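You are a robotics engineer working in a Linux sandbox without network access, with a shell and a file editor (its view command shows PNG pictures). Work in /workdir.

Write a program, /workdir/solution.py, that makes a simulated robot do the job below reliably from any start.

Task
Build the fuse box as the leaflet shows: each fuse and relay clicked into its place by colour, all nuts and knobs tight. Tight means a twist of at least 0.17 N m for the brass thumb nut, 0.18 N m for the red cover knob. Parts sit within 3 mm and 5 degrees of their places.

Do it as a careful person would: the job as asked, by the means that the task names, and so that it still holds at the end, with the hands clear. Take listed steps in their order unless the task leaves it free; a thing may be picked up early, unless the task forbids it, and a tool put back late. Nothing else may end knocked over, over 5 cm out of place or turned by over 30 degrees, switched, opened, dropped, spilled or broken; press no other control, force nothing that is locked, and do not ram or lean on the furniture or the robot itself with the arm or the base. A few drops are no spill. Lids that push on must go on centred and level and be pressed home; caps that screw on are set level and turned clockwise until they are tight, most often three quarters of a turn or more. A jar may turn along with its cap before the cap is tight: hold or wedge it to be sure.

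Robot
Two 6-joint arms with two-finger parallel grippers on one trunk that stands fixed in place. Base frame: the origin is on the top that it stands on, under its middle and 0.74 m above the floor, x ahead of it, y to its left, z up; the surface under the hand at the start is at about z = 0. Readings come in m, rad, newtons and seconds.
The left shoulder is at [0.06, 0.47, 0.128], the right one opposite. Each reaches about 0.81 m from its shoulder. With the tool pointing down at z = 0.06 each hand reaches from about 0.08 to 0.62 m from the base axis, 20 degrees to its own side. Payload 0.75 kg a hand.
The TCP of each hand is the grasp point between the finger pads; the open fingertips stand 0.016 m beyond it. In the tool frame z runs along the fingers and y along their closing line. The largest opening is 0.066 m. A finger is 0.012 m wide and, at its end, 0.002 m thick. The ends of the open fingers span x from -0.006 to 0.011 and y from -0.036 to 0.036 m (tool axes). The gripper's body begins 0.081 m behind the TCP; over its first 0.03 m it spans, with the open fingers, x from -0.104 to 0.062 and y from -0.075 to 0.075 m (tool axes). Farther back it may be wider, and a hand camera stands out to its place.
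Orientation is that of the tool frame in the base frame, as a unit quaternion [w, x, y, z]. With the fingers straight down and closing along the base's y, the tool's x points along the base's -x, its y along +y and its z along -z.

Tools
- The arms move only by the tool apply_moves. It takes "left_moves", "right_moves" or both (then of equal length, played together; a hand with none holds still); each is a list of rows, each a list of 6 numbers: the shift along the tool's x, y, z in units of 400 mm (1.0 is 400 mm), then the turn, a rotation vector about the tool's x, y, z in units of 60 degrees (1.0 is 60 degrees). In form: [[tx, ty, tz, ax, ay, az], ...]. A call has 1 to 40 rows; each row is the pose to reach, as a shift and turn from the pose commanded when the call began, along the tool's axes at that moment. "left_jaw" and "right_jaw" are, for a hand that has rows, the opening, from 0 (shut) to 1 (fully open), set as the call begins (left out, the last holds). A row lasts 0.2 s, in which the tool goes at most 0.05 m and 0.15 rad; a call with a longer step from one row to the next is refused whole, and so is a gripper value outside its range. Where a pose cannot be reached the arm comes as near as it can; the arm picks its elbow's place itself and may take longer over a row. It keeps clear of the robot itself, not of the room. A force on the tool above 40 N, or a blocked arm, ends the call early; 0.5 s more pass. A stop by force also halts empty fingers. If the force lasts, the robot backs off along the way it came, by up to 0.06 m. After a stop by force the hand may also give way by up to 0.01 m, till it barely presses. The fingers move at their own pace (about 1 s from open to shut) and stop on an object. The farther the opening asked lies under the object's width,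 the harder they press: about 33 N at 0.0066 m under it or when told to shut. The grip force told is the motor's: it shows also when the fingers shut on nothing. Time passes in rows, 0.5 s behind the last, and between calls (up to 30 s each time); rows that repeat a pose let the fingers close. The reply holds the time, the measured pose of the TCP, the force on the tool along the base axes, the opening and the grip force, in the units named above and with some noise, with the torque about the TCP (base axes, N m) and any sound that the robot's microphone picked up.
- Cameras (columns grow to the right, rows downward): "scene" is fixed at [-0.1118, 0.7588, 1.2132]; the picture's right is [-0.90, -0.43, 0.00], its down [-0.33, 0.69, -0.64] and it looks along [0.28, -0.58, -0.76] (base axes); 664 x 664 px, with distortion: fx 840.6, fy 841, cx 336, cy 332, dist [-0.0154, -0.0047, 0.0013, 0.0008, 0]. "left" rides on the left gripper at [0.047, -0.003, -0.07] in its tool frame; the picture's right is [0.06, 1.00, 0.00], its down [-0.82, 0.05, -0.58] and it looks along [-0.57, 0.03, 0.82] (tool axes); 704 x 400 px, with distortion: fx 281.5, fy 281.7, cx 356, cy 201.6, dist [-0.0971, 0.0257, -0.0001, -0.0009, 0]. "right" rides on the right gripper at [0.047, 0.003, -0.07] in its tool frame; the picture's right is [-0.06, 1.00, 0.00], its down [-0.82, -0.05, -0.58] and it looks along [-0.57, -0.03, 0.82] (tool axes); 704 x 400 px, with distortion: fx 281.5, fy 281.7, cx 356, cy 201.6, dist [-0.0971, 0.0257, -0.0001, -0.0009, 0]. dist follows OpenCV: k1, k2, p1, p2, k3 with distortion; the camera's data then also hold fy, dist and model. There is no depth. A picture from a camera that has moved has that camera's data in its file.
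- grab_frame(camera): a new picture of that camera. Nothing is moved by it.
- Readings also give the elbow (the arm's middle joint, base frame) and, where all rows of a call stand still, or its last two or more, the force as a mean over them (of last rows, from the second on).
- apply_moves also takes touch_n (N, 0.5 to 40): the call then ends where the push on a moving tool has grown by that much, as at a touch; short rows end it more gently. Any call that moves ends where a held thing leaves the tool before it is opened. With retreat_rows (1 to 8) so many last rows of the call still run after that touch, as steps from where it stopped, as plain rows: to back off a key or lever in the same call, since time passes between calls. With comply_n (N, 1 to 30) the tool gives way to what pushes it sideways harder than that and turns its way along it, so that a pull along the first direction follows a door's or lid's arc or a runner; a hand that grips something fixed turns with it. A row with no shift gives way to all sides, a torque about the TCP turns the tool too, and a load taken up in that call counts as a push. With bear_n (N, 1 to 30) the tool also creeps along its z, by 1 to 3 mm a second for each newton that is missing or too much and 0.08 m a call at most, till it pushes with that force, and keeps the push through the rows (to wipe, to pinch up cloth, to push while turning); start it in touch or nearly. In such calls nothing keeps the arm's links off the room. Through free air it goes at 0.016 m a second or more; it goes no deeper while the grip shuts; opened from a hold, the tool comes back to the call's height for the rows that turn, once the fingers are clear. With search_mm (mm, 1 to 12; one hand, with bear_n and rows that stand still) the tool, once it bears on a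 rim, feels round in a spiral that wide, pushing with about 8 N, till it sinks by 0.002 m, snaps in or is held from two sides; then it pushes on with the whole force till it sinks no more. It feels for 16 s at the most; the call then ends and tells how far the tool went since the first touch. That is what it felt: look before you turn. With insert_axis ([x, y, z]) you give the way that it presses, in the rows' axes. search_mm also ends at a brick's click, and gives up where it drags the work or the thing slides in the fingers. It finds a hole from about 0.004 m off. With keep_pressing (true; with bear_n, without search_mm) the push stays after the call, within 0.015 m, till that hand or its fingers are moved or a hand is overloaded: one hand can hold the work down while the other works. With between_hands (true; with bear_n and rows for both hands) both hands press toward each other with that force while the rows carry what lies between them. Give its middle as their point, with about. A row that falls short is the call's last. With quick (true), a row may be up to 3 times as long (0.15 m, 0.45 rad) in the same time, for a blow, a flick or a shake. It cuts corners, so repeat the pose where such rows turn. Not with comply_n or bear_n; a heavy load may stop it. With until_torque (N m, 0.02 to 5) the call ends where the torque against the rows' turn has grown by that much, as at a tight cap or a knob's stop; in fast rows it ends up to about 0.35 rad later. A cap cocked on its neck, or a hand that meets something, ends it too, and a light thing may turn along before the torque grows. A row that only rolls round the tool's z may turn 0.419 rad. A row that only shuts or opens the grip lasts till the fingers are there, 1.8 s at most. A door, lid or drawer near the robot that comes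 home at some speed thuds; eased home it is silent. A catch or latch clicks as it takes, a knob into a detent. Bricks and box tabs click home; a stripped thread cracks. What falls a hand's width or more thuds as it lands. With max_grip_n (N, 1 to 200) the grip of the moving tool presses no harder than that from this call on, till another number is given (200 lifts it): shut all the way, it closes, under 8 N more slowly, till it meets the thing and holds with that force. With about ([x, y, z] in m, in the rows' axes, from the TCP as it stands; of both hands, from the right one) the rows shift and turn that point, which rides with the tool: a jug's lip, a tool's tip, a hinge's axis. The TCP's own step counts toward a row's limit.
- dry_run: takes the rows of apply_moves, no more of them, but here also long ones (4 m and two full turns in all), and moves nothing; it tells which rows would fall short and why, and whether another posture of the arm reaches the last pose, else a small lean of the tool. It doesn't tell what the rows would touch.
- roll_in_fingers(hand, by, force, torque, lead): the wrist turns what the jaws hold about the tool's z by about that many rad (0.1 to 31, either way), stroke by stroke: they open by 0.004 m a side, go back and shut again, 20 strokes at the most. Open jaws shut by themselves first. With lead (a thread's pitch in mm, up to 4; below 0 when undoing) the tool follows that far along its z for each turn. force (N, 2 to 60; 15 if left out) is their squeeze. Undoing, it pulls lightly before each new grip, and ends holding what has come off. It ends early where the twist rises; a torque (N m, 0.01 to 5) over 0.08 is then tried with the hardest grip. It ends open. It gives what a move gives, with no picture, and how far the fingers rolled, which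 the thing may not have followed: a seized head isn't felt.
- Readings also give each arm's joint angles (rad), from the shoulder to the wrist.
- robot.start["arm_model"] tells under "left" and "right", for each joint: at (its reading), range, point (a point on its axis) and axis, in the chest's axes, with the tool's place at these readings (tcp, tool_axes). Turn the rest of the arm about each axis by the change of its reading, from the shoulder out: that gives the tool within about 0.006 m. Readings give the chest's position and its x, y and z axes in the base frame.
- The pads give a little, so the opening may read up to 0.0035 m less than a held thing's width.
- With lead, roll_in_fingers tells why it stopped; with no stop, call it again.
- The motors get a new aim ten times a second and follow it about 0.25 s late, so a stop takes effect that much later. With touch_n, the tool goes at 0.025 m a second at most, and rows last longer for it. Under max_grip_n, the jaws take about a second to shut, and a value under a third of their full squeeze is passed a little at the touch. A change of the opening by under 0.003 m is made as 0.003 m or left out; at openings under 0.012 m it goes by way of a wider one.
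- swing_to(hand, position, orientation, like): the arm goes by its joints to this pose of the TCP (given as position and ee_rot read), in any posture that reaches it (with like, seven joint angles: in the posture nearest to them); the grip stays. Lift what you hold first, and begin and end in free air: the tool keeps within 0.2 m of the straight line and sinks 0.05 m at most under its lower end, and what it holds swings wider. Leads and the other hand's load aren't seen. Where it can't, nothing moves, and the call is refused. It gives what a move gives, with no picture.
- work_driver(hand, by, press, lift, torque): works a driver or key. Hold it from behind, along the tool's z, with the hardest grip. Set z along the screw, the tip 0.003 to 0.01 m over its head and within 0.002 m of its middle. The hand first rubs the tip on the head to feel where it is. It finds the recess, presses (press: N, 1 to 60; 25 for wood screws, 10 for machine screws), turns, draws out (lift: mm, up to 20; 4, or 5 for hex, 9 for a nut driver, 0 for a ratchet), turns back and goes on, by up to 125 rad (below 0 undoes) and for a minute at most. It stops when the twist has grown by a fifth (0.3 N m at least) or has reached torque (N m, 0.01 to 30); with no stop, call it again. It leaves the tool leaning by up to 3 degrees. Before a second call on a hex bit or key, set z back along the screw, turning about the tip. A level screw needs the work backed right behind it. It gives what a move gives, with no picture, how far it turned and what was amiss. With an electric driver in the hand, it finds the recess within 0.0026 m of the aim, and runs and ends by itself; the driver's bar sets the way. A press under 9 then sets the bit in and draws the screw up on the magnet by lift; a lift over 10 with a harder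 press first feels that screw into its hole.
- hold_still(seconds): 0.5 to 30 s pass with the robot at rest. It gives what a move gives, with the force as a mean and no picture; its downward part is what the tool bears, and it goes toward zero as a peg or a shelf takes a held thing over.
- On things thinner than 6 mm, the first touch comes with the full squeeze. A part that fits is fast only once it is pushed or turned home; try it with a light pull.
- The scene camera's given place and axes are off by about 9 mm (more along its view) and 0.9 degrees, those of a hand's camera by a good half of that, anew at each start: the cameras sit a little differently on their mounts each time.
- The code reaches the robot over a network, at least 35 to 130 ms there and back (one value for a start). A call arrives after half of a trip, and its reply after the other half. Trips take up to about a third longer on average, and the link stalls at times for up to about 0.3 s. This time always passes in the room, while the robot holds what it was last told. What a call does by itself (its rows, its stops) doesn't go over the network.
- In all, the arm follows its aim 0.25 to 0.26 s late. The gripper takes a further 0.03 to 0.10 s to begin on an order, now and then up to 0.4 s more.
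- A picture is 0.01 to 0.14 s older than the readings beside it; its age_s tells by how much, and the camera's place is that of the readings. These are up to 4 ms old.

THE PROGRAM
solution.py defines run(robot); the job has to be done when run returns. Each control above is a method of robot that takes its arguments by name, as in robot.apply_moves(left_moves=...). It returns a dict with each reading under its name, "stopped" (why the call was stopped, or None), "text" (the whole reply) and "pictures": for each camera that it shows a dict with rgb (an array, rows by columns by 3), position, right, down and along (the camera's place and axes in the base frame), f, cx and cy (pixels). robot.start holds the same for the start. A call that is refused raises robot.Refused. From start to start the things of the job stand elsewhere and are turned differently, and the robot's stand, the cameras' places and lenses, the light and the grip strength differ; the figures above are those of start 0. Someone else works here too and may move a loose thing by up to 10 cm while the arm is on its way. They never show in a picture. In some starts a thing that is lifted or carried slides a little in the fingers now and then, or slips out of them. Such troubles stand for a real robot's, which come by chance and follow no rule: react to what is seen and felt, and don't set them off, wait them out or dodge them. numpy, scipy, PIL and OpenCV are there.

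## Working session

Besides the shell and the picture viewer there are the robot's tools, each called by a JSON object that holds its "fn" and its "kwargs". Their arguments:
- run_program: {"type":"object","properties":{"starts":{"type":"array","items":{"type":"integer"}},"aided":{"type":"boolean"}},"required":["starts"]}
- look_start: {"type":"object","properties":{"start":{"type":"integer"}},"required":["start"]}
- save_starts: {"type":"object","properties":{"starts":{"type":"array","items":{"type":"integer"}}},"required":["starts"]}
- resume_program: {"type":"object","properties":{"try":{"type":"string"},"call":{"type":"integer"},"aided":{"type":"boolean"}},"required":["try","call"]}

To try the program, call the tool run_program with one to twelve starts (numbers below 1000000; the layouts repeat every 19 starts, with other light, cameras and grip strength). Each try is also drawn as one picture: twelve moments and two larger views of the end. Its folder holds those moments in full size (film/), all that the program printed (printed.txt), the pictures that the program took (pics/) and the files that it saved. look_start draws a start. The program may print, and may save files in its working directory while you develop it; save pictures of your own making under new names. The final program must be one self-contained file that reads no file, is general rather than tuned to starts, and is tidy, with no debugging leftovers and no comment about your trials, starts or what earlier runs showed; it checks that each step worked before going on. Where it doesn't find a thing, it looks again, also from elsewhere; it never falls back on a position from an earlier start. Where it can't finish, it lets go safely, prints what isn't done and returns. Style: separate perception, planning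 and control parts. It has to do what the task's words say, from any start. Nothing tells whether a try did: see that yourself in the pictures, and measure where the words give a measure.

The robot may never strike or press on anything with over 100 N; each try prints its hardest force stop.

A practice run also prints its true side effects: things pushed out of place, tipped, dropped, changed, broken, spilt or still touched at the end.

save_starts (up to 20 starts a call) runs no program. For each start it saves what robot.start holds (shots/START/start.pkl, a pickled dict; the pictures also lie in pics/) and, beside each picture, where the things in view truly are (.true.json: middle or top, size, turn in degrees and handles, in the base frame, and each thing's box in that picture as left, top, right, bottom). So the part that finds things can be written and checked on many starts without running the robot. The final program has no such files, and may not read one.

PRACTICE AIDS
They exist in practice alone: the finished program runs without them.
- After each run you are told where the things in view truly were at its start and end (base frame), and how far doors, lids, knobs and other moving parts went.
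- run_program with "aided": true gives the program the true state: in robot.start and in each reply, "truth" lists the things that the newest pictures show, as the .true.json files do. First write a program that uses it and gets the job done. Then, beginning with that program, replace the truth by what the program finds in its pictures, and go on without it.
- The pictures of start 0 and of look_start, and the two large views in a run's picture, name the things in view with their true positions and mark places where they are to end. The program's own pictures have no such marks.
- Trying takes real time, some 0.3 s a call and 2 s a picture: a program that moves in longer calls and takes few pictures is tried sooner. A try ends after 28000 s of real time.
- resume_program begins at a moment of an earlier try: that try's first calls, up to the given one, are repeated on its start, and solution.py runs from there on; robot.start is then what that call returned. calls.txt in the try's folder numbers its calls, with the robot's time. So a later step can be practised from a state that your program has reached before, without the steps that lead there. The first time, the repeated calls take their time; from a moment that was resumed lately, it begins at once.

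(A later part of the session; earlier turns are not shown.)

```bash
cd /workdir; cat src/g_zhands.py src/h_survey.py
```

```text
# ======================================================================================
# The job: handling
# ======================================================================================


def pinched(kind, in_tool):
    """The pose in the tool's frame that a part takes between the shut fingers."""
    pitch = np.arctan2(in_tool[0, 2], in_tool[2, 2])
    return frame(origin(in_tool) * [1, 0, 1]) @ turn(Y, pitch)


class Hands:
    """The two arms, of which one at a time works in the middle, and the part that it holds."""

    def __init__(self, robot, bench):
        self.arms = self.left, self.right = Arm(robot, "left"), Arm(robot, "right")
        self.bench, self.working = bench, None
        self.part = self.hold = None  # the held part and its pose in the tool's frame

    def home(self, arm):
        return hand_pose(arm.chain.shoulder * [1, 0.94, 0] + [0.31, 0, 0.2], 0, 0.35)

    def begin(self):
        for arm in sorted(self.arms, key=lambda arm: abs(arm.reading[1, 3])):
            arm.swing(arm.chain.solve(shift(z=0.03) @ self.home(arm)))

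    def park(self):
        if self.working:
            self.travel(self.working, self.home(self.working))
            self.working = None

    def travel(self, arm, goal, opening=WIDEST):
        """Takes a hand to the goal above everything on the way; an empty one opens so far."""
        if self.working is not arm:
            self.park()
        self.working = arm
        if self.part:
            opening = None
            load = np.vstack([gripper_points(arm.opening), points_of(self.part.kind, self.hold)])
        else:
            load = gripper_points(max(opening, arm.opening))
        arm.move(*route(arm, goal, load, self.bench.solids(self.part)), opening=opening)

    @property
    def held_pose(self):
        return self.working.pose @ self.hold

    def hand_for(self, pose):
        """The hand's pose that puts the held part there."""
        return pose @ inverse(self.hold)

    def correct_depth(self, rise):
        """Takes the held part to be so much higher, on the camera's same line of sight."""
        sight = origin(self.hold) - origin(self.working.mount)
        self.hold = frame(sight * rise / (self.working.pose[2, :3] @ sight)) @ self.hold

    def grasp(self, arm, part, grip, opening):
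        kind = part.kind
        self.travel(arm, shift(z=kind.grip_depth + 12 * MM) @ grip, opening)
        arm.dip(grip, tip_for(kind), 2 * MM if kind is WASHER else 0, within=0.8 * MM)
        lying = part.pose
        if kind is WASHER and lying[2, 3] < self.bench.floor_at(origin(lying)) + 3 * MM:
            arm.sink(FINGERTIP, lying[2, 3] - 8 * MM)
            lying = levelled(lying, carry(arm.pose, FINGERTIP)[2])
        arm.open_to(0)
        note('  grasp', kind.name, 'tips', (carry(arm.pose, tip_for(kind)) - carry(grip, tip_for(kind))) * 1000, 'w', arm.opening, arm.reply[arm.side + '_grip_force'])  #DEV
        if not arm.holds(kind):
            arm.open_to(opening)
            raise Setback(f"the fingers missed the {kind.name}")
        self.part, self.hold = part, pinched(kind, inverse(arm.pose) @ lying)
        arm.move(shift(z=18 * MM) @ arm.pose, speed=0.04)

    def set_down(self, pose):
        """Lays the held part on the surface under this pose."""
        arm, part = self.working, self.part
        hand = hand_pose(origin(pose), yaw_of(pose)) if part.kind is WASHER else self.hand_for(pose)
        lowest = min(points_of(part.kind, hand @ self.hold)[:, 2].min(), carry(hand, FINGERTIP)[2])
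        hand = shift(z=pose[2, 3] - lowest) @ hand
        self.travel(arm, shift(z=15 * MM) @ hand)
        arm.move(hand, speed=0.04)
        self.let_go()
        part.pose = levelled(part.pose, pose[2, 3])

    def let_go(self, seat=None, play=8 * MM):
        part, self.part = self.part, None
        part.pose, part.seat = self.held_pose, seat
        self.working.open_to(part.kind.size[1] + play)

    def withdraw(self):
        """Lifts the hand straight up over everything."""
        arm = self.working
        rise = max(POST_SIZE[2] + 8 * MM - carry(arm.pose, FINGERTIP)[2], 0)
        arm.move(shift(z=rise + 5 * MM) @ arm.pose, speed=0.1)
        if arm.out_of_step:
            arm.swing(arm.joints)

    def notice_loss(self):
        if self.part and not self.working.holds(self.part.kind):
            self.part.pose, self.part.astray = levelled(self.held_pose, 0), True
            self.part = None


# ======================================================================================
# The job: looking round
# ======================================================================================

FULL_TURN = np.arange(0, 360, 3) * DEG
HALF_TURN = FULL_TURN[:60]
LANDMARKS = {"box": box_model, "rack": rack_model, "tray": tray_model, "cover": model_of(COVER)}


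def find_landmark(view, name, scales=(1.0,)):
    """The best fit of a large thing anywhere below the camera."""
    middle, span = carry(view.hand, -0.04 * X) * [1, 1, 0], 0.24
    if name == "box":
        guesses = propose_box(view, middle, span, FULL_TURN, scales)
    elif name == "cover":
        guesses = propose_cover(view, middle, span, HALF_TURN, scales)
    else:
        size = RACK_SIZE if name == "rack" else TRAY_SIZE
        guesses = [guess @ turn(Z, angle) for angle in (0, np.pi)
                   for guess in propose_plate(view, size, middle, span, HALF_TURN, scales)]
    return best_fit([view], LANDMARKS[name], guesses, spread_of(3, 6, 2.5, 2))


def is_sure(fit):
    return fit.share > 0.7 and fit.matched > 85


class Lookout:
    """Finds the things of the job with the hands' cameras and keeps the arms calibrated."""

    def __init__(self, bench, hands):
        self.bench, self.hands, self.sightings, self.places = bench, hands, [], {}

    def find_camera(self, arm):
        views, home = [], self.hands.home(arm)
        for index in range(9):
            aside = shift(-0.015 * index, -0.04 * index * home[1, 3], -0.04)
            self.hands.travel(arm, aside @ home, WIDEST / (1 + index % 2))
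            views.append(arm.look())
            mount = find_mount(views, arm.mount) if len(views) > 2 else None
            if mount is not None:
                note(arm.side, 'mount', untwist(inverse(arm.mount) @ mount) * 1000, origin(mount) * 1000)  #DEV
                arm.mount = mount
                return
        raise Setback(f"the {arm.side} camera does not show its fingers")

    def view_of(self, arm, point, heading, distance, lean=0.0):
        hand, solids = viewpoint(arm, point, heading, distance, lean), self.bench.solids(self.hands.part)
        while clearance(carry(hand, gripper_points(WIDEST)), solids) < 6 * MM:
            hand = shift(z=10 * MM) @ hand
        self.hands.travel(arm, hand)
        return arm.look()

    def record(self, arm, view, name, fit):
        pose = alike(fit.pose, yaw_of(self.bench.box)) if name in ("cover", "tray") else fit.pose
        doubt = spread_of(0.5, 3, 0.6, 0.3) if name == "tray" else spread_of(0.2, 0.2, 0.06, 0.06)
        self.sightings.append(Sighting(arm.chain, view.joints, name, inverse(view.hand) @ pose,
                                       fit.covariance + np.diag(doubt ** 2)))
        self.places = calibrate(self.sightings)
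        self.bench.fixtures.update({name: self.places[name] for name in FIXTURES if name in self.places})
        note('sight', arm.side, name, P6(fit.pose), round(fit.matched), round(fit.share, 2), 'chi', calibrate.last.std().round(2))  #DEV

    def seek(self, arm, name, distances):
        """Looks over the arm's half of the table until the thing is seen."""
        side = np.sign(arm.chain.shoulder[1])
        for x, y in product((0.27, 0.37, 0.17), distances):
            view = self.view_of(arm, np.array([x, side * y, 0]), -side * np.pi / 2, 0.29, 0.35)
            fit = find_landmark(view, name, (0.92, 0.96, 1, 1.04, 1.08))
            if is_sure(fit):
                return self.record(arm, view, name, fit)
            note('not seen', name, P6(fit.pose), round(fit.matched), round(fit.share, 2))  #DEV
        raise Setback(f"the {name} was not found")

    def circle_round(self, arm, name, stances):
        """Views a large thing from several sides, which also calibrates the arm."""
        views, side = [], np.sign(arm.chain.shoulder[1])
        for heading, lean, distance in stances:
            view = self.view_of(arm, origin(self.places[name]), -side * heading * DEG, distance, lean * DEG)
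            fit = fit_model([view], LANDMARKS[name], self.places[name], spread_of(4, 4, 1.5, 1.5))
            if not is_sure(fit):
                fit = find_landmark(view, name, (0.92, 0.96, 1, 1.04, 1.08))
            if is_sure(fit):
                self.record(arm, view, name, fit)
            else: note('missed', name, P6(fit.pose), round(fit.matched), round(fit.share, 2))  #DEV
            views.append(view)
        for view in views:
            arm.orient(view)
        return views

    def survey_right(self):
        arm = self.hands.right
        self.find_camera(arm)
        self.seek(arm, "box", (0.13, 0.25, 0.02))
        self.circle_round(arm, "box", ((170, 10, 0.24), (90, 0, 0.22), (20, 25, 0.24), (-40, 0, 0.24)))
        self.seek(arm, "rack", (0.42, 0.3, 0.55))
        views = self.circle_round(arm, "rack", ((0, 20, 0.26), (-60, 10, 0.22), (90, 0, 0.2)))
        rack = self.bench.fixtures["rack"]
        for slots, family in ((FUSE_SLOTS, FUSES), (RELAY_SLOTS, RELAYS)):
            kinds = [step.kind for step in STEPS if step.kind in family.values()]
            poses = [rack @ frame(slot) for slot in slots]
            self.bench.parts += map(Part, sort_by_colour(views, poses, kinds), poses)
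        note([p.kind.name for p in self.bench.parts])  #DEV

    def survey_left(self):
        arm = self.hands.left
        self.find_camera(arm)
        self.circle_round(arm, "box", ((90, 10, 0.27), (130, 0, 0.23), (50, 0, 0.23)))
        self.seek(arm, "cover", (0.2, 0.32, 0.08))
        self.circle_round(arm, "cover", ((170, 15, 0.25), (-50, 0, 0.25)))
        self.bench.parts.append(Part(COVER, self.places["cover"]))
        self.seek(arm, "tray", (0.2, 0.32, 0.08))
        views = self.circle_round(arm, "tray", ((-60, 0, 0.23), (0, 20, 0.25), (150, 10, 0.22), (90, 20, 0.21)))
        for kind, count in ((MAIN_FUSE, 1), (KNOB, 2), (NUT, 2), (WASHER, 2)):
            for pose in self.discover(views, kind, origin(self.bench.fixtures["tray"]))[:count]:
                self.bench.parts.append(Part(kind, pose))
                note(kind.name, P6(pose))  #DEV

    def discover(self, views, kind, middle, astray=None):
        """Poses of the parts of a kind in sight, other than those that are known; best first."""
        floors = 0.0, TRAY_SIZE[2], RACK_SIZE[2], BOX_TOP
        if kind is WASHER:
            guesses = [guess for view, floor in product(views, floors)
                       for guess in propose_washers(view, np.r_[middle[:2], floor], 0.14)]
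        elif kind.hue:
            guesses = [level(*view.point_at(pixel, floor + 0.6 * kind.height)[:2], floor, yaw * DEG)
                       for view in views for pixel in coloured_spots(view, kind) for floor in floors
                       for yaw in ([0] if kind.round else range(0, 180, 20))]
        else:
            guesses = []
        guesses = [guess for guess in guesses if abs(self.bench.floor_at(origin(guess)) - guess[2, 3]) < MM]
        if kind is WASHER:
            guesses += washers_at_pegs(self.bench.fixtures["tray"])
        spread = spread_of(2, 0.6, 2 if kind is WASHER else 0.5, 6)
        fits = [fit_model(views, model_of(kind), guess, spread) for guess in guesses]
        known = [self.bench.pose_of(part) for part in self.bench.parts
                 if part is not astray and part.kind is not COVER]
        found = []
        for fit in sorted(fits, key=lambda fit: -fit.matched * fit.share):
            if fit.share > 0.68 and fit.matched > 28 and all(apart(fit.pose, other) > 12 * MM for other in known + found):
                found.append(fit.pose)
                note('   discovered', kind.name, P6(fit.pose), round(fit.matched), round(fit.share, 2))  #DEV
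        return found

    def nearest_arm(self, point):
        return min(self.hands.arms, key=lambda arm: np.linalg.norm(point - arm.chain.shoulder))

    def search(self, part):
        """Looks for a part round where it was last."""
        for offset in np.vstack([np.zeros(3), 0.11 * spokes(5)]):
            middle = np.clip(origin(part.pose) + offset, [0.12, -0.6, 0], [0.44, 0.6, 0])
            arm = self.nearest_arm(middle)
            views = [self.view_of(arm, middle, arm.chain.bearing(middle) + swivel * DEG, 0.22, 15 * DEG)
                     for swivel in (-45, 45)]
            if part.kind is COVER:
                found = [fit.pose for fit in (find_landmark(view, "cover") for view in views) if is_sure(fit)]
            else:
                found = self.discover(views, part.kind, middle, part)
            if found:
                part.pose, part.astray = found[0], False
                return
        raise Setback(f"the {part.kind.name} was not found")

    def locate(self, arm, part, heading):
        """Takes a close look at a loose part and updates its pose."""
        kind = part.kind
        headings = [heading + 50 * DEG, heading] if tilt_of(part.pose) > 15 * DEG else [heading]
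        distance = 0.19 if kind is COVER else 0.135
        views = [self.view_of(arm, carry(part.pose, kind.height * Z), way, distance, 10 * DEG) for way in headings]
        spread = spread_of(2, 0.4 if kind.shape in ("block", "washer") else 1.2, 3 if len(views) > 1 else 0.3, 2)
        guesses = [frame(offset) @ part.pose for offset in (np.zeros(3), *4 * MM * spokes(5))]
        fit = best_fit(views, model_of(kind), guesses, spread)
        note('locate', kind.name, P6(fit.pose), gap(part.pose, fit.pose)[:3] * 1000, round(fit.matched), round(fit.share, 2))  #DEV
        if fit.share < 0.5 or fit.matched < 20:
            part.astray = True
            raise Setback(f"the {kind.name} is not where it was")
        part.pose = fit.pose

    def see_hold(self, view):
        """Updates how the held part sits in the fingers."""
        if self.hands.part.kind is COVER:
            view.hide_glare()
        fit = fit_held(view, self.hands.part.kind, self.hands.hold)
        note('  hold', P6(inverse(view.hand @ self.hands.hold) @ fit.pose), round(fit.matched), round(fit.share, 2))  #DEV
        if fit.share < 0.35:
            raise Setback("it does not show in the fingers")
        self.hands.hold = inverse(view.hand) @ fit.pose

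    def assembly(self, view):
        mounted = [(part.kind, part.seat) for part in self.bench.parts if part.seat is not None]
        held = [(self.hands.part.kind, inverse(self.bench.box) @ view.hand @ self.hands.hold)] if self.hands.part else []
        if any(kind is COVER for kind, _ in mounted + held):
            view.hide_glare()
        return assembly_model(mounted, held)

    def see_box(self, view):
        """Updates the box's pose from a close picture."""
        fit = fit_model([view], self.assembly(view), levelled(self.bench.box, 0), spread_of(1.8, 0.5, 0.2, 0.6))
        note('  box', P6(fit.pose), P6(inverse(self.bench.box) @ fit.pose)[[0, 1, 5]], round(fit.matched), round(fit.share, 2))  #DEV
        if fit.share > 0.5 and fit.matched > 20:
            self.bench.fixtures["box"] = fit.pose
            return True
        return False

    def find_box(self, arm):
        """Looks for the box from farther off."""
        for swivel in (0, 50, -50):
            middle = origin(self.bench.box)
            view = self.view_of(arm, middle, arm.chain.bearing(middle) + swivel * DEG, 0.29, 15 * DEG)
            guesses = [self.bench.box, *propose_box(view, middle, 0.15, FULL_TURN, [1.0])]
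            fit = best_fit([view], self.assembly(view), guesses, spread_of(4, 1, 0.4, 2))
            note('  find box', P6(fit.pose), round(fit.matched), round(fit.share, 2))  #DEV
            if fit.share > 0.6 and fit.matched > 70:
                self.bench.fixtures["box"] = fit.pose
                return
        raise Setback("the box was not found")

    def see_on_box(self, arm, kind, seats):
        """Near which of these poses in the box's frame a part shows best; None if it does not."""
        best, view = Fit(None), arm.look()
        for swivel in (60, -120, None):
            if not self.see_box(view):
                self.find_box(arm)
            fits = [fit_model([view], model_of(kind), self.bench.box @ seat, spread_of(0.6, 1, 1, 1)) for seat in seats]
            fit = max(fits, key=lambda fit: fit.share + 0.12 * (fit is fits[0]))
            note('  seated?', kind.name, P6(inverse(self.bench.box @ seats[0]) @ fit.pose), round(fit.matched), [round(f.share, 2) for f in fits])  #DEV
            if fit.share > max(best.share, 0.5):
                best = replace(fit, pose=inverse(self.bench.box) @ fit.pose)
            if best.share > 0.68 or swivel is None:
                return best.pose
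            view = self.view_of(arm, origin(self.bench.box @ seats[0]), heading_of(arm.pose) + swivel * DEG,
                                0.16 + kind.span)
```

```bash
cd /workdir; cat src/i_job.py; cat exp/full.py dev/build.sh dev/hooks.py
```

```text
# ======================================================================================
# The job: building the box
# ======================================================================================

ATTEMPTS = 6
PROBES = 7  # places tried for a hole, before aiming anew
PRESSES = 23, 29, 33, 36  # N
SNUG, TIGHT = 0.12, 0.21  # N m


class Fitter:
    """Fetches, mounts and fastens the parts."""

    def __init__(self, robot):
        self.troubles = Setback, robot.Refused
        self.bench = Bench()
        self.hands = Hands(robot, self.bench)
        self.lookout = Lookout(self.bench, self.hands)

    def complete(self, step):
        part = self.bench.loose(step.kind)[0]
        for _ in range(ATTEMPTS):
            try:
                return self.perform(step, part)
            except self.troubles as trouble:
                print(f"{step}: {trouble}")
                note('SETBACK', step, trouble); checkpoint(self, 'setback')  #DEV
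                with suppress(*self.troubles):
                    self.recover()
        raise Setback(f"gave up on {step}")

    def recover(self):
        self.hands.notice_loss()
        arm = self.hands.working
        if not self.hands.part and arm.opening < 0.5 * WIDEST:
            arm.open_to(arm.opening + 6 * MM)
        self.hands.withdraw()

    def perform(self, step, part):
        self.hands.notice_loss()
        if part.seat is None and not self.hands.part:
            self.fetch(step, part)
        if part.seat is None:
            self.mount(step)
        if step.kind.shape == "nut":
            self.screw(step, part)
        self.hands.withdraw()
        if not part.fast:
            self.check(step, part)
        if not part.fast and step.kind.shape == "block":
            self.press_home(part)

    def check(self, step, part):
        """Makes sure that a part shows where it was put."""
        within = {"block": 8 * MM, "nut": 6 * MM}.get(part.kind.shape, 3 * MM)
        seats = [part.seat, *(self.way.seat @ pose for pose in hang_ups(step))]
        seen = self.lookout.see_on_box(self.way.arm, part.kind, seats)
        if seen is None or steps_for(part.seat, seen, within, 5 * DEG) > 1:
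            part.pose, part.astray = self.bench.box @ (part.seat if seen is None else seen), seen is None
            part.seat = None
            raise Setback("it does not show in its place")

    def fetch(self, step, part):
        """Gets a part into the hand that will mount it, by way of the table if need be."""
        if part.astray:
            self.lookout.search(part)
        if not best_way(self.hands.arms, step, part, self.bench.box).direct:
            self.take(part, *easiest_take(self.hands.arms, part))
            self.lay_aside()
        way = self.way = best_way(self.hands.arms, step, part, self.bench.box)
        note('STEP', step, way.arm.side, np.degrees(way.lean), np.degrees(yaw_of(way.seat)))  #DEV
        heading = yaw_of(self.bench.box @ way.seat)
        if part.kind.round:
            bearing = way.arm.chain.bearing(origin(part.pose))
            heading = bearing + np.clip(wrapped(heading - bearing), -1, 1)
        self.take(part, way.arm, heading, way.lean)

    def take(self, part, arm, heading, lean):
        grip, _ = roomiest_grip(arm, part, heading, lean, self.bench.solids(part))
        self.lookout.locate(arm, part, heading_of(grip))
        self.hands.grasp(arm, part, *roomiest_grip(arm, part, heading_of(grip), lean, self.bench.solids(part)))

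    def lay_aside(self):
        """Lays the cover back where it was found, and anything else where both arms reach it."""
        part = self.hands.part
        if part.kind is COVER:
            self.hands.set_down(alike(self.lookout.places["cover"], yaw_of(self.hands.held_pose)))
        else:
            self.hands.set_down(frame(meeting_place(self.hands.arms, self.bench.solids(part))))
        self.hands.withdraw()

    def over_seat(self, height, offset=(0, 0, 0)):
        """The hand's pose that holds the part so high over its seat."""
        return self.hands.hand_for(self.bench.box @ self.way.seat @ shift(*offset[:2], height))

    def from_seat(self):
        """The held part's pose in the frame of its seat."""
        return inverse(self.bench.box @ self.way.seat) @ self.hands.held_pose

    def height(self):
        return self.from_seat()[2, 3]

    def see_both(self):
        """Sees the held part and the box in one picture; tells whether it is over its place."""
        view = self.way.arm.look()
        self.lookout.see_hold(view)
        return self.lookout.see_box(view) and apart(self.from_seat(), shift()) < 4 * MM

    def take_aim(self, step):
        kind = step.kind
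        hover = 1.2 * kind.size[0] if kind.round else 47 * MM if kind is COVER else 12 * MM
        for attempt in range(4):
            self.hands.travel(self.way.arm, self.over_seat(step.entry + hover))
            if self.see_both():
                return
            if attempt == 1:
                self.lookout.find_box(self.way.arm)
        raise Setback("its place does not show")

    def mount(self, step):
        self.take_aim(step)
        misses = []
        while not self.enters(step, next_probe(misses)):
            misses.append(origin(self.from_seat()))
            note('   miss', P6(self.from_seat()), self.way.arm.reply[self.way.arm.side + '_contact_force'])  #DEV
            if len(misses) == PROBES or self.height() > step.entry + 3 * MM:
                if step.kind.shape != "block":
                    self.lay_aside()
                raise Setback("it does not go in")
        note('   in', P6(self.from_seat()), self.way.arm.reply[self.way.arm.side + '_contact_force'])  #DEV
        arm, part, seat = self.way.arm, self.hands.part, self.way.seat
        if step.kind.shape == "block":
            part.fast = self.press(self.over_seat(0))
        elif step.kind.shape == "nut":
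            seat = seat @ shift(z=self.height())
        else:
            arm.move(self.over_seat(MM), speed=0.03)
            note('   down', P6(self.from_seat()), self.way.arm.reply[self.way.arm.side + '_contact_force'])  #DEV
        self.hands.let_go(seat)

    def enters(self, step, offset):
        """Lowers the part a little; tells whether it sank rather than stood on a rim."""
        arm, kind = self.way.arm, step.kind
        point = carry(self.hands.hold, LID_SIZE[2] * Z * (kind is COVER))
        arm.dip(self.over_seat(step.entry, offset), point, 3 * MM, 0.4 * MM, above=3 * MM + 0.03 * kind.span)
        note('    dipped', P6(self.from_seat()), arm.reply[arm.side + '_contact_force'])  #DEV
        sunk = arm.sink(point, carry(arm.pose, point)[2] + step.entry - self.height() - 3.5 * MM - 0.02 * kind.span)
        if sunk and not self.see_both():
            raise Setback("it is off its place")
        if kind.shape == "nut":
            note('    sunk', sunk, P6(self.from_seat()))  #DEV
            arm.move(self.over_seat(self.height() - 2 * MM * sunk, offset), push=4)
            arm.roll(min(1.0, stroke_range(arm)[1]), 1.0, until_torque=SNUG)
            return self.height() < step.entry - 3 * MM
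        top = self.height() + kind.span * abs(self.from_seat()[2, 0])
        if sunk and top < step.entry - 2 * MM:
            return True
        if not kind.span:
            self.hands.correct_depth(np.clip(0.5 * (step.entry - top), -MM, MM))
        return False

    def press(self, home):
        """Pushes down harder and harder, till something clicks or the hand is at this pose."""
        arm, clicks = self.way.arm, self.way.arm.clicks
        for force in PRESSES:
            with suppress(Setback):
                arm.move(shift(z=arm.pose[2, 3] - home[2, 3] - MM) @ home, push=force)
            note('    press', force, arm.reply[arm.side + '_contact_force'], gap(home, arm.pose)[:3] * 1000)  #DEV
            if arm.clicks > clicks or arm.pose[2, 3] < home[2, 3] + MM:
                break
        arm.nudge(np.zeros(6))
        return arm.clicks > clicks

    def press_home(self, part):
        """Presses on a plugged part's top with the shut fingers."""
        arm = self.way.arm
        seat = self.bench.pose_of(part)
        touch = shift(z=part.kind.grip_depth) @ grip_on(part.kind, seat, yaw_of(seat), self.way.lean)
        self.hands.travel(arm, shift(z=20 * MM) @ touch, opening=8 * MM)
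        arm.dip(shift(z=10 * MM) @ touch, FINGERTIP, 6 * MM, within=0.6 * MM)
        part.fast = self.press(touch)
        proud = arm.pose[2, 3] - touch[2, 3]
        self.hands.withdraw()
        if not part.fast and proud > 1.5 * MM:
            raise Setback("it does not click in")

    def regrip(self, step, part):
        """Opens, winds the wrist back and takes the nut again; gives the room for a stroke."""
        arm, kind = self.way.arm, part.kind
        arm.open_to(kind.size[1] + 7 * MM)
        nut = self.bench.pose_of(part)
        if steps_for(arm.pose, grip_on(kind, nut, heading_of(arm.pose)), 8 * MM, 8 * DEG) > 1:
            self.hands.travel(arm, shift(z=15 * MM) @ grip_on(kind, nut, yaw_of(nut)), kind.size[1] + 7 * MM)
        arm.roll(stroke_range(arm)[0], 2.0)
        view = arm.look()
        self.lookout.see_box(view)
        fit = fit_model([view], model_of(kind), self.bench.pose_of(part), spread_of(1, 0.3, 0.3, 1))
        note('  nut', P6(inverse(self.bench.pose_of(part)) @ fit.pose), round(fit.share, 2))  #DEV
        if fit.share < 0.4:
            self.hands.withdraw()
            self.check(step, part)
            self.hands.travel(arm, grip_on(kind, self.bench.pose_of(part), heading_of(view.hand)), kind.size[1] + 7 * MM)
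        nut = levelled(fit.pose) if fit.share > 0.55 else self.bench.pose_of(part)
        arm.settle(grip_on(kind, nut, heading_of(arm.pose)), ROLL_TIP, within=0.6 * MM)
        arm.open_to(0)
        if not arm.holds(kind):
            raise Setback("the fingers missed it")
        return stroke_range(arm)[1]

    def screw(self, step, part):
        """Runs a nut or knob down, stroke by stroke, till it resists the twist that is asked."""
        arm, room = self.way.arm, 0.0
        while part.seat[2, 3] > step.seat[2] - 4 * MM:
            if room < 0.8:
                room = self.regrip(step, part)
            near_seat = part.seat[2, 3] < step.seat[2] + 1.3 * step.kind.pitch
            turned, snug = arm.roll(room, 0.9 if near_seat else 2.0, until_torque=SNUG)
            room -= turned
            part.seat = part.seat @ shift(z=-step.kind.pitch * max(turned, 0.5) / (2 * np.pi))
            note('  stroke', round(turned, 2), 'z', round(part.seat[2, 3] * 1000, 1), 'tips', carry(inverse(self.bench.pose_of(part)), carry(arm.pose, ROLL_TIP)) * 1000, arm.reply[arm.side + '_moment'], arm.opening)  #DEV
            if snug:
                if room < 0.8 or not arm.holds(step.kind):
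                    room = self.regrip(step, part)
                turned, tight = arm.roll(0.7, 0.2, until_torque=TIGHT)
                note('  tighten', round(turned, 3), tight)  #DEV
                room -= turned
                if tight and part.seat[2, 3] > step.seat[2] + 3 * MM:
                    raise Setback("it jams before it is down")
                if tight:
                    part.seat, part.fast = self.way.seat, True
                    return arm.open_to(step.kind.size[1] + 7 * MM)
        raise Setback("it does not get tight")

    def leave(self):
        """Lays down what is held and takes the hands away."""
        with suppress(*self.troubles):
            self.hands.notice_loss()
            if self.hands.part:
                self.lay_aside()
        with suppress(*self.troubles):
            self.hands.park()


def run(robot):
    fitter, left_to_do = Fitter(robot), list(STEPS)
    try:
        fitter.hands.begin()
        fitter.lookout.survey_right()
        fitter.lookout.survey_left()
        while left_to_do:
            fitter.complete(left_to_do[0])
            left_to_do.pop(0)
    except fitter.troubles as trouble:
        print(f"Stopped: {trouble}")
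    fitter.leave()
    print("Not done: " + ", ".join(map(str, left_to_do)) if left_to_do else "The fuse box is built.")


def run(robot):
    robot = Spy(robot); F = Fitter(robot); done = 0
    try:
        F.hands.begin(); F.lookout.survey_right(); F.lookout.survey_left()
        for step in STEPS:
            checkpoint(F, str(step)); F.complete(step); done += 1
    except F.troubles as e: note('STOPPED', e)
    except Exception: note('CRASH', traceback.format_exc()); print('CRASH')
    F.leave(); note('END'); print('done', done, 'time', round(DEV['time']))
ATTEMPTS = 4
#!/bin/sh
# build.sh [script]: with a script, a practice build; without, the final file
cd /workdir
if [ -n "$1" ]; then cat src/*.py dev/hooks.py "$@" > solution.py
else cat src/*.py | grep -v '#DEV' > solution.py; fi
python3 -m py_compile solution.py
import sys, pickle, time, os, traceback
np.set_printoptions(precision=2, suppress=True, linewidth=200)
DEV = dict(log=None, calls=0, pics=0, views=[], moves=[], time=0)
def P6(p): return np.r_[origin(p)*1000, np.degrees(untwist(inverse(levelled(p))@p)[3:5]), np.degrees(yaw_of(p))].round(1)
def note(*a):
    if DEV['log'] is None: DEV['log'] = open('log.txt', 'w', buffering=1)
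    print(f"[{DEV['calls']}|p{DEV['pics']}|{DEV['time']:.0f}s]", *a, file=DEV['log'])
def keep(arm, view):
    view.index = DEV['pics']
    with open('views.pkl', 'ab') as f: pickle.dump(dict(index=DEV['pics'], side=arm.side, joints=view.joints, opening=view.opening, hand=view.hand, pose=view.pose, mount=arm.mount, call=DEV['calls']), f)
def moved(arm, path, sense, goal, push):
    with open('moves.pkl', 'ab') as f: pickle.dump(dict(side=arm.side, start=path[0], goal=path[-1], sense=sense, got=arm.joints, miss=gap(goal, arm.pose), push=push, call=DEV['calls'], J=arm.chain.forward(path[-1])[1], n=len(path)), f)
def nudged(arm, before, change):
    with open('nudges.pkl', 'ab') as f: pickle.dump(dict(side=arm.side, before=before, change=change, got=arm.joints, call=DEV['calls'], lag=arm.chain.lag(before), off=arm.out_of_step, opening=arm.opening, J=arm.slopes(FINGERTIP)), f)
KNOWN = ('left', 'right', 'taken', 'chest', 'text', 'time', 'stopped', 'truth', 'pictures', 'stops so far', 'arm_model')
class Spy:
    def __init__(s, robot): s._r = robot; s.start = robot.start; s.Refused = robot.Refused; s.truth = robot.start.get('truth')
    def __getattr__(s, name):
        def call(**kw):
            try: r = getattr(s._r, name)(**kw)
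            except s.Refused as e: note('REFUSED', name, e); raise
            DEV['calls'] += 1; DEV['time'] = r.get('time', DEV['time'])
            if r.get('pictures'): DEV['pics'] += 1
            if r.get('truth') and r.get('pictures'):
                s.truth = r['truth']
                with open('truth.pkl', 'ab') as f: pickle.dump((DEV['calls'], DEV['pics'], s.truth), f)
            extra = {k: v for k, v in r.items() if not k.startswith(KNOWN)}
            if extra or r.get('stopped'): note('   <', name, r.get('stopped'), extra)
            return r
        return call
def _register():
    import types
    m = types.ModuleType(Bench.__module__); m.__dict__.update(globals()); sys.modules[Bench.__module__] = m
    return {k.name: k for k in [*FUSES.values(), *RELAYS.values(), MAIN_FUSE, WASHER, NUT, KNOB, COVER]}
def checkpoint(job, name):
    _register()
    class P(pickle.Pickler):
        def persistent_id(s, o): return o.name if isinstance(o, Kind) else 'robot' if isinstance(o, Spy) else 'Refused' if o is getattr(job, 'troubles', (0, 0))[1] and o != 0 else None
    with open(f"cp_{DEV['calls']}.pkl", 'wb') as f: P(f).dump(job)
    note('CHECKPOINT', DEV['calls'], name)
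def restore(robot, data, call):
    import io, base64
    kinds = _register(); DEV['calls'] = call
    class U(pickle.Unpickler):
        def persistent_load(s, i): return robot.Refused if i == 'Refused' else kinds.get(i, robot)
    return U(io.BytesIO(base64.b64decode(data))).load()
```

```bash
cd /workdir; cat src/c_vision.py
```

```text
# ======================================================================================
# Perception: pictures, edges and model fitting
# ======================================================================================

PROFILE_STEP = 0.5  # px between the samples of a profile across an edge


class View:
    """A picture with its lens, its camera's pose and the pixels that no finger hides."""

    def __init__(self, picture):
        self.rgb = cv2.GaussianBlur(np.asarray(picture["rgb"], np.float32), (0, 0), 0.7)
        self.focal = np.array([picture["f"], picture.get("fy", picture["f"])], float)
        self.centre = np.array([picture["cx"], picture["cy"]], float) - 0.5
        self.distortion = np.array(picture.get("dist", np.zeros(5)), float)
        axes = np.column_stack([picture["right"], picture["down"], picture["along"]])
        self.pose = frame(picture["position"], Rotation.from_matrix(axes).as_matrix())
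        self.clear = np.ones(self.rgb.shape[:2], np.float32)
        self.joints = self.hand = self.opening = None

    def pixels(self, points):
        """Pixels of points in the camera's frame."""
        flat = np.clip(points[..., :2] / np.maximum(points[..., 2:], 1e-4), -3, 3)
        x, y = flat[..., 0], flat[..., 1]
        k1, k2, p1, p2 = self.distortion[:4]
        r2 = np.minimum(x * x + y * y, 3.0)
        radial = 1 + r2 * (k1 + k2 * r2)
        bent = np.stack([x * radial + 2 * p1 * x * y + p2 * (r2 + 2 * x * x),
                         y * radial + 2 * p2 * x * y + p1 * (r2 + 2 * y * y)], -1)
        return bent * self.focal + self.centre

    def project(self, pose, points):
        return self.pixels(carry(inverse(self.pose) @ pose, points))

    def point_at(self, pixel, height):
        """Where the ray through a pixel meets a level plane."""
        flat = cv2.undistortPoints(np.reshape((pixel - self.centre) / self.focal, (1, 1, 2)),
                                   np.eye(3), self.distortion).ravel()
        ray = self.pose[:3, :3] @ np.r_[flat, 1]
        return origin(self.pose) + ray * (height - self.pose[2, 3]) / min(ray[2], -1e-3)

    def shows(self, pixels):
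        return sample(self.clear, pixels, cv2.BORDER_CONSTANT) > 0.99

    def hide(self, pose, outline, margin=7):
        """Marks what lies behind a closed outline as hidden."""
        outline = np.asarray(outline)
        dense = np.linspace(outline, np.roll(outline, -1, 0), 12, axis=1).reshape(-1, 3)
        polygon = [np.round(self.project(pose, dense)).astype(np.int32)]
        cv2.fillPoly(self.clear, polygon, 0)
        cv2.polylines(self.clear, polygon, True, 0, margin)

    def hide_glare(self):
        glare = cv2.erode((self.rgb.min(-1) > 200).astype(np.uint8), np.ones((13, 13)))
        self.clear[cv2.dilate(glare, np.ones((21, 21))) > 0] = 0

    def colours(self, pose, points):
        """Colours of those of the points that are in sight."""
        pixels = self.project(pose, points)
        return sample(self.rgb, pixels)[self.shows(pixels)]

    def plan(self, image, middle, span, cell):
        """The image laid on the level plane through middle, and the plane's points."""
        steps = np.arange(-span, span + cell / 2, cell)
        points = np.stack(np.meshgrid(steps, steps, [0.0]), -1)[:, :, 0] + middle
        pixels = self.project(np.eye(4), points)
        return sample(image, pixels), self.shows(pixels), points


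def sample(image, pixels, border=cv2.BORDER_REPLICATE):
    grid = np.asarray(pixels, np.float32).reshape(len(pixels), -1, 2)
    values = cv2.remap(image, grid, None, cv2.INTER_LINEAR, borderMode=border)
    return values.reshape(pixels.shape[:-1] + image.shape[2:])


def brightness(rgb):
    return rgb.mean(-1)


def chroma(rgb):
    """Colour as a complex number: its angle is the hue, its size the saturation."""
    red, green, blue = np.moveaxis(rgb, -1, 0)
    return (red - (green + blue) / 2 + 0.866j * (green - blue)) / (rgb.max(-1) + 12)


def ramp(value, low, high):
    return np.clip((value - low) / (high - low), 0, 1).astype(np.float32)


def tinted(hue, width, weak=0.12, strong=0.3):
    """A measure from 0 to 1 of how well colours match a hue (degrees)."""
    def likeness(rgb):
        colour = chroma(rgb) * np.exp(-1j * hue * DEG)
        return ramp(abs(colour), weak, strong) * ramp(abs(np.angle(colour)) / DEG, 2 * width, width)
    return likeness


def greyness(rgb):
    return ramp(abs(chroma(rgb)), 0.25, 0.1)


def redness(rgb):
    return rgb[..., 0] - rgb[..., 1:].mean(-1)


def across(values, pixels):
    """The profiles so many pixels further in and further out."""
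    steps = round(pixels / PROFILE_STEP)
    return np.roll(values, steps, 1), np.roll(values, -steps, 1)


def any_step(profiles):
    inner, outer = across(profiles, 1)
    return np.linalg.norm(inner - outer, axis=-1) / 14


def bright_inside(profiles):
    inner, outer = across(brightness(profiles), 1)
    return (inner - outer) / 8


def dark_inside(profiles):
    return -bright_inside(profiles)


def colour_inside(likeness):
    def strength(profiles):
        inner, outer = across(likeness(profiles), 2.5)
        return any_step(profiles) * ramp(inner - outer, -0.15, 0.45) * ramp(inner, 0, 0.3)
    return strength


def line_of(measure, half_width, contrast):
    def strength(profiles):
        values = measure(profiles)
        inner, outer = across(values, half_width)
        is_line = ramp(values - np.maximum(inner, outer), -contrast / 4, contrast / 4)
        return (values - (inner + outer) / 2) * is_line / contrast
    return strength


@dataclass
class Edge:
    """Points along an edge of a model. Strength rates profiles; 1 is a faint edge."""
    points: np.ndarray
    along: np.ndarray
    outward: np.ndarray
    strength: Callable
    noise: float = 1.0  # px

    def moved(self, pose):
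        axes = pose[:3, :3].T
        return Edge(carry(pose, self.points), self.along @ axes, self.outward @ axes,
                    self.strength, self.noise)

    def only(self, keep):
        return Edge(self.points[keep], self.along[keep], self.outward[keep],
                    self.strength, self.noise)

    def unhidden(self, solids, eye):
        hidden = np.zeros(len(self.points), bool)
        for solid in solids:
            hidden |= solid.hides(self.points, eye)
        return self.only(~hidden)


def joined(edges):
    stacks = [np.vstack([getattr(edge, name) for edge in edges])
              for name in ("points", "along", "outward")]
    return Edge(*stacks, edges[0].strength, edges[0].noise)


def polygon(corners, spacing, strength, noise=1.0):
    points, along = [], []
    for start, end in zip(corners, np.roll(corners, -1, 0)):
        count = int(np.linalg.norm(end - start) / spacing)
        for share in np.linspace(0, 1, count + 2)[1:-1]:
            points.append(start + share * (end - start))
            along.append(unit(end - start))
    points, along = np.reshape(points, (-1, 3)), np.reshape(along, (-1, 3))
    return Edge(points, along, unit(points - np.mean(corners, 0)), strength, noise)


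def rectangle(x, y, z, width, depth):
    return np.array([[x + a * width / 2, y + b * depth / 2, z]
                     for a, b in ((-1, -1), (1, -1), (1, 1), (-1, 1))])


def circle(middle, radius, strength, noise=1.0, count=28):
    outward = spokes(count)
    return Edge(middle + radius * outward, np.cross(Z, outward), outward, strength, noise)


def flanks(eye, place, radius, low, high, strength, noise):
    """The two sides of an upright cylinder."""
    outward = np.repeat([[1], [-1]], 5, 0) * unit(np.cross(Z, np.r_[place[:2] - eye[:2], 0]))
    heights = np.tile(np.linspace(low, high, 7)[1:-1], 2)[:, None]
    return Edge(np.r_[place[:2], 0] + radius * outward + heights * Z, np.tile(Z, (10, 1)),
                outward, strength, noise)


def hull_from(eye, vertices):
    """The vertices on the outline of a convex body, in order."""
    ahead = unit(vertices.mean(0) - eye)
    sideways = np.linalg.svd(ahead[None])[2][1:]
    rays = vertices - eye
    flat = (rays @ sideways.T) / (rays @ ahead)[:, None]
    return vertices[cv2.convexHull(flat.astype(np.float32), returnPoints=False).ravel()]


def bevelled_box(size, foot=0.0, bevel=1.1 * MM):
    half = size / 2
    return np.array([(foot + half[2]) * Z + np.array(signs) * (half - bevel * (1 - axis))
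                     for signs in product((-1, 1), repeat=3) for axis in np.eye(3)])


class Profiles:
    """Edge strengths along the normals of a model's edges, as the pictures show them."""

    def __init__(self, views, model, pose, reach):
        self.offsets = np.arange(-reach, reach + 0.01, PROFILE_STEP)
        border = 10
        wide = np.arange(-border, len(self.offsets) + border) * PROFILE_STEP - reach
        strengths, slopes, noises, shown = [], [], [], []
        nudged = [pose @ twist(step) for step in np.eye(6) * 1e-5]
        edges = [(view, edge) for view in views
                 for edge in model(origin(inverse(pose) @ view.pose)) if len(edge.points)]
        for view, edge in edges:
            pixels = view.project(pose, edge.points)
            along = unit(view.project(pose, edge.points + 1e-4 * edge.along) - pixels)
            outward = view.project(pose, edge.points + 1e-4 * edge.outward) - pixels
            normal = along[:, ::-1] * [-1, 1]
            normal *= np.where((normal * outward).sum(1) < 0, -1, 1)[:, None]
            line = pixels[:, None] + wide[:, None] * normal[:, None]
            colours = np.mean([sample(view.rgb, line + side * along[:, None])
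                               for side in (-1.3, 0, 1.3)], 0)
            strengths.append((edge.strength(colours) * view.shows(line))[:, border:-border])
            slopes.append(np.column_stack(
                [((view.project(other, edge.points) - pixels) * normal).sum(1) / 1e-5
                 for other in nudged]))
            noises.append(np.full(len(pixels), edge.noise))
            shown.append(view.shows(pixels))
        self.shown = np.concatenate(shown)
        self.strengths = np.maximum(np.vstack(strengths), 0)[self.shown]
        self.slopes = np.vstack(slopes)[self.shown]
        self.noises = np.concatenate(noises)[self.shown]

    def peaks(self):
        """How far out each edge point truly lies (px), and how sure that is (0 to 1)."""
        nearness = np.exp(-0.7 * (self.offsets / self.offsets[-1]) ** 2)
        best = (np.sqrt(self.strengths) * nearness)[:, 1:-1].argmax(1) + 1
        rows = np.arange(len(best))
        for _ in range(2):
            uphill = np.argmax([self.strengths[rows, best + side] for side in (-1, 0, 1)], 0)
            best = np.clip(best + uphill - 1, 1, len(self.offsets) - 2)
        before, peak, after = (self.strengths[rows, best + side] for side in (-1, 0, 1))
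        fraction = np.clip((after - before) / (2 * (2 * peak - before - after) + 1e-9), -1, 1)
        sure = ramp(peak, 0.5, 1.5) * (peak >= np.maximum(before, after))
        return self.offsets[best] + PROFILE_STEP * fraction, sure

    def best_guess(self, spread):
        """The change of pose within the spread that puts most points on an edge."""
        random = np.random.default_rng(0)
        votes = self.strengths / (self.strengths + 2) / self.noises[:, None]
        rows = np.arange(len(votes))
        leaders = np.zeros((1, 6))
        for scale, count in ((1.2, 2500), (0.35, 60), (0.12, 40)):
            blur = max(1.0, 0.2 * scale * self.offsets[-1])
            soft = gaussian_filter1d(maximum_filter1d(votes, int(blur) | 1), blur)
            soft[:, [0, -1]] = 0
            jitter = random.normal(size=(count, len(leaders), 6)) * spread * scale
            guesses = np.vstack([leaders, (leaders + jitter).reshape(-1, 6)])
            places = (guesses @ self.slopes.T - self.offsets[0]) / PROFILE_STEP + 0.5
            scores = soft[rows, np.clip(places, 0, votes.shape[1] - 1).astype(int)].sum(1)
            scores *= 1 - 0.004 * ((guesses / spread) ** 2).sum(1)
            leaders = guesses[np.argsort(-scores)[:25]]
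        return leaders[0]


@dataclass
class Fit:
    pose: np.ndarray
    matched: float = 0.0  # number of edge points that lie on an edge
    share: float = 0.0  # their share of the points in sight
    covariance: np.ndarray = None


def spread_of(flat, height, tilt, yaw):
    """How far a pose may be off, from millimetres and degrees."""
    return np.array([flat * MM, flat * MM, height * MM, tilt * DEG, tilt * DEG, yaw * DEG])


def fit_model(views, model, guess, spread):
    """Moves a model from the guess onto the pictures' edges; model(eye) gives its edges."""
    pose = guess
    found = Profiles(views, model, pose, 2)
    for scale in (1, 0.3):
        if len(found.slopes) < 8:
            return Fit(guess)
        reach = 3 * np.percentile(np.linalg.norm(found.slopes * spread * scale, axis=1), 80)
        if reach > 3:
            found = Profiles(views, model, pose, min(round(reach) + 1, 60))
            pose = pose @ twist(found.best_guess(spread * scale))
    return refine(views, model, pose, guess, spread)


def refine(views, model, pose, guess, spread):
    """Sharpens a pose that is nearly right, weighing the edges against the guess."""
    for reach in (4, 3, 2):
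        found = Profiles(views, model, pose, reach)
        if len(found.slopes) < 8:
            return Fit(guess)
        offsets, sure = found.peaks()
        drift, step = untwist(inverse(guess) @ pose), np.zeros(6)
        for _ in range(6):
            misses = offsets - found.slopes @ step
            weights = sure / found.noises ** 2 / (1 + (misses / (0.3 * reach)) ** 2) ** 2
            information = found.slopes.T @ (found.slopes * weights[:, None]) + np.diag(spread ** -2)
            step = np.linalg.solve(
                information, found.slopes.T @ (weights * offsets) - drift / spread ** 2)
        pose = pose @ twist(step)
    matched = float((sure * (abs(misses) < 0.5 + 0.6 * found.noises)).sum())
    return Fit(pose, matched, matched / len(sure), np.linalg.inv(information))


def best_fit(views, model, guesses, spread):
    return max((fit_model(views, model, guess, spread) for guess in guesses),
               key=lambda fit: fit.matched * fit.share, default=Fit(np.eye(4)))


def propose(view, image, patches, middle, span, yaws, scales=(1.0,), cell=1.5 * MM, count=4):
    """Level poses near middle where a pattern of (corners, weight) patches suits the image."""
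    plan, shown, points = view.plan(image, middle, span, cell)
    size = int(max(np.linalg.norm(corners[:, :2], axis=1).max() for corners, _ in patches)
               * max(scales) / cell) + 12
    around = cv2.GaussianBlur(plan * shown, (0, 0), 5) / (
        cv2.GaussianBlur(shown.astype(np.float32), (0, 0), 5) + 1e-3)
    plan = np.pad((plan - around) * shown, size)
    eye, proposals = origin(view.pose), []
    for yaw, scale in product(yaws, scales):
        pattern = np.zeros((2 * size + 1,) * 2, np.float32)
        for corners, weight in patches:
            layer = np.zeros((6 * size + 3,) * 2, np.float32)
            flat = 3 * (carry(turn(Z, yaw), corners)[:, :2] * scale / cell + size) + 1
            cv2.fillPoly(layer, [np.round(flat).astype(np.int32)], weight)
            pattern += cv2.resize(layer, pattern.shape, interpolation=cv2.INTER_AREA)
        pattern = cv2.GaussianBlur(pattern, (0, 0), 1.0)
        match = cv2.matchTemplate(plan, pattern / np.linalg.norm(pattern), cv2.TM_CCORR)
        for _ in range(count if len(yaws) == 1 else 1):
            _, score, _, (column, row) = cv2.minMaxLoc(match)
            cv2.circle(match, (column, row), 6, -1e9, -1)
            place = eye + (points[row, column] - eye) / scale
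            proposals.append((score, level(*place, yaw)))
    return [pose for _, pose in sorted(proposals, key=lambda item: -item[0])[:count]]
```

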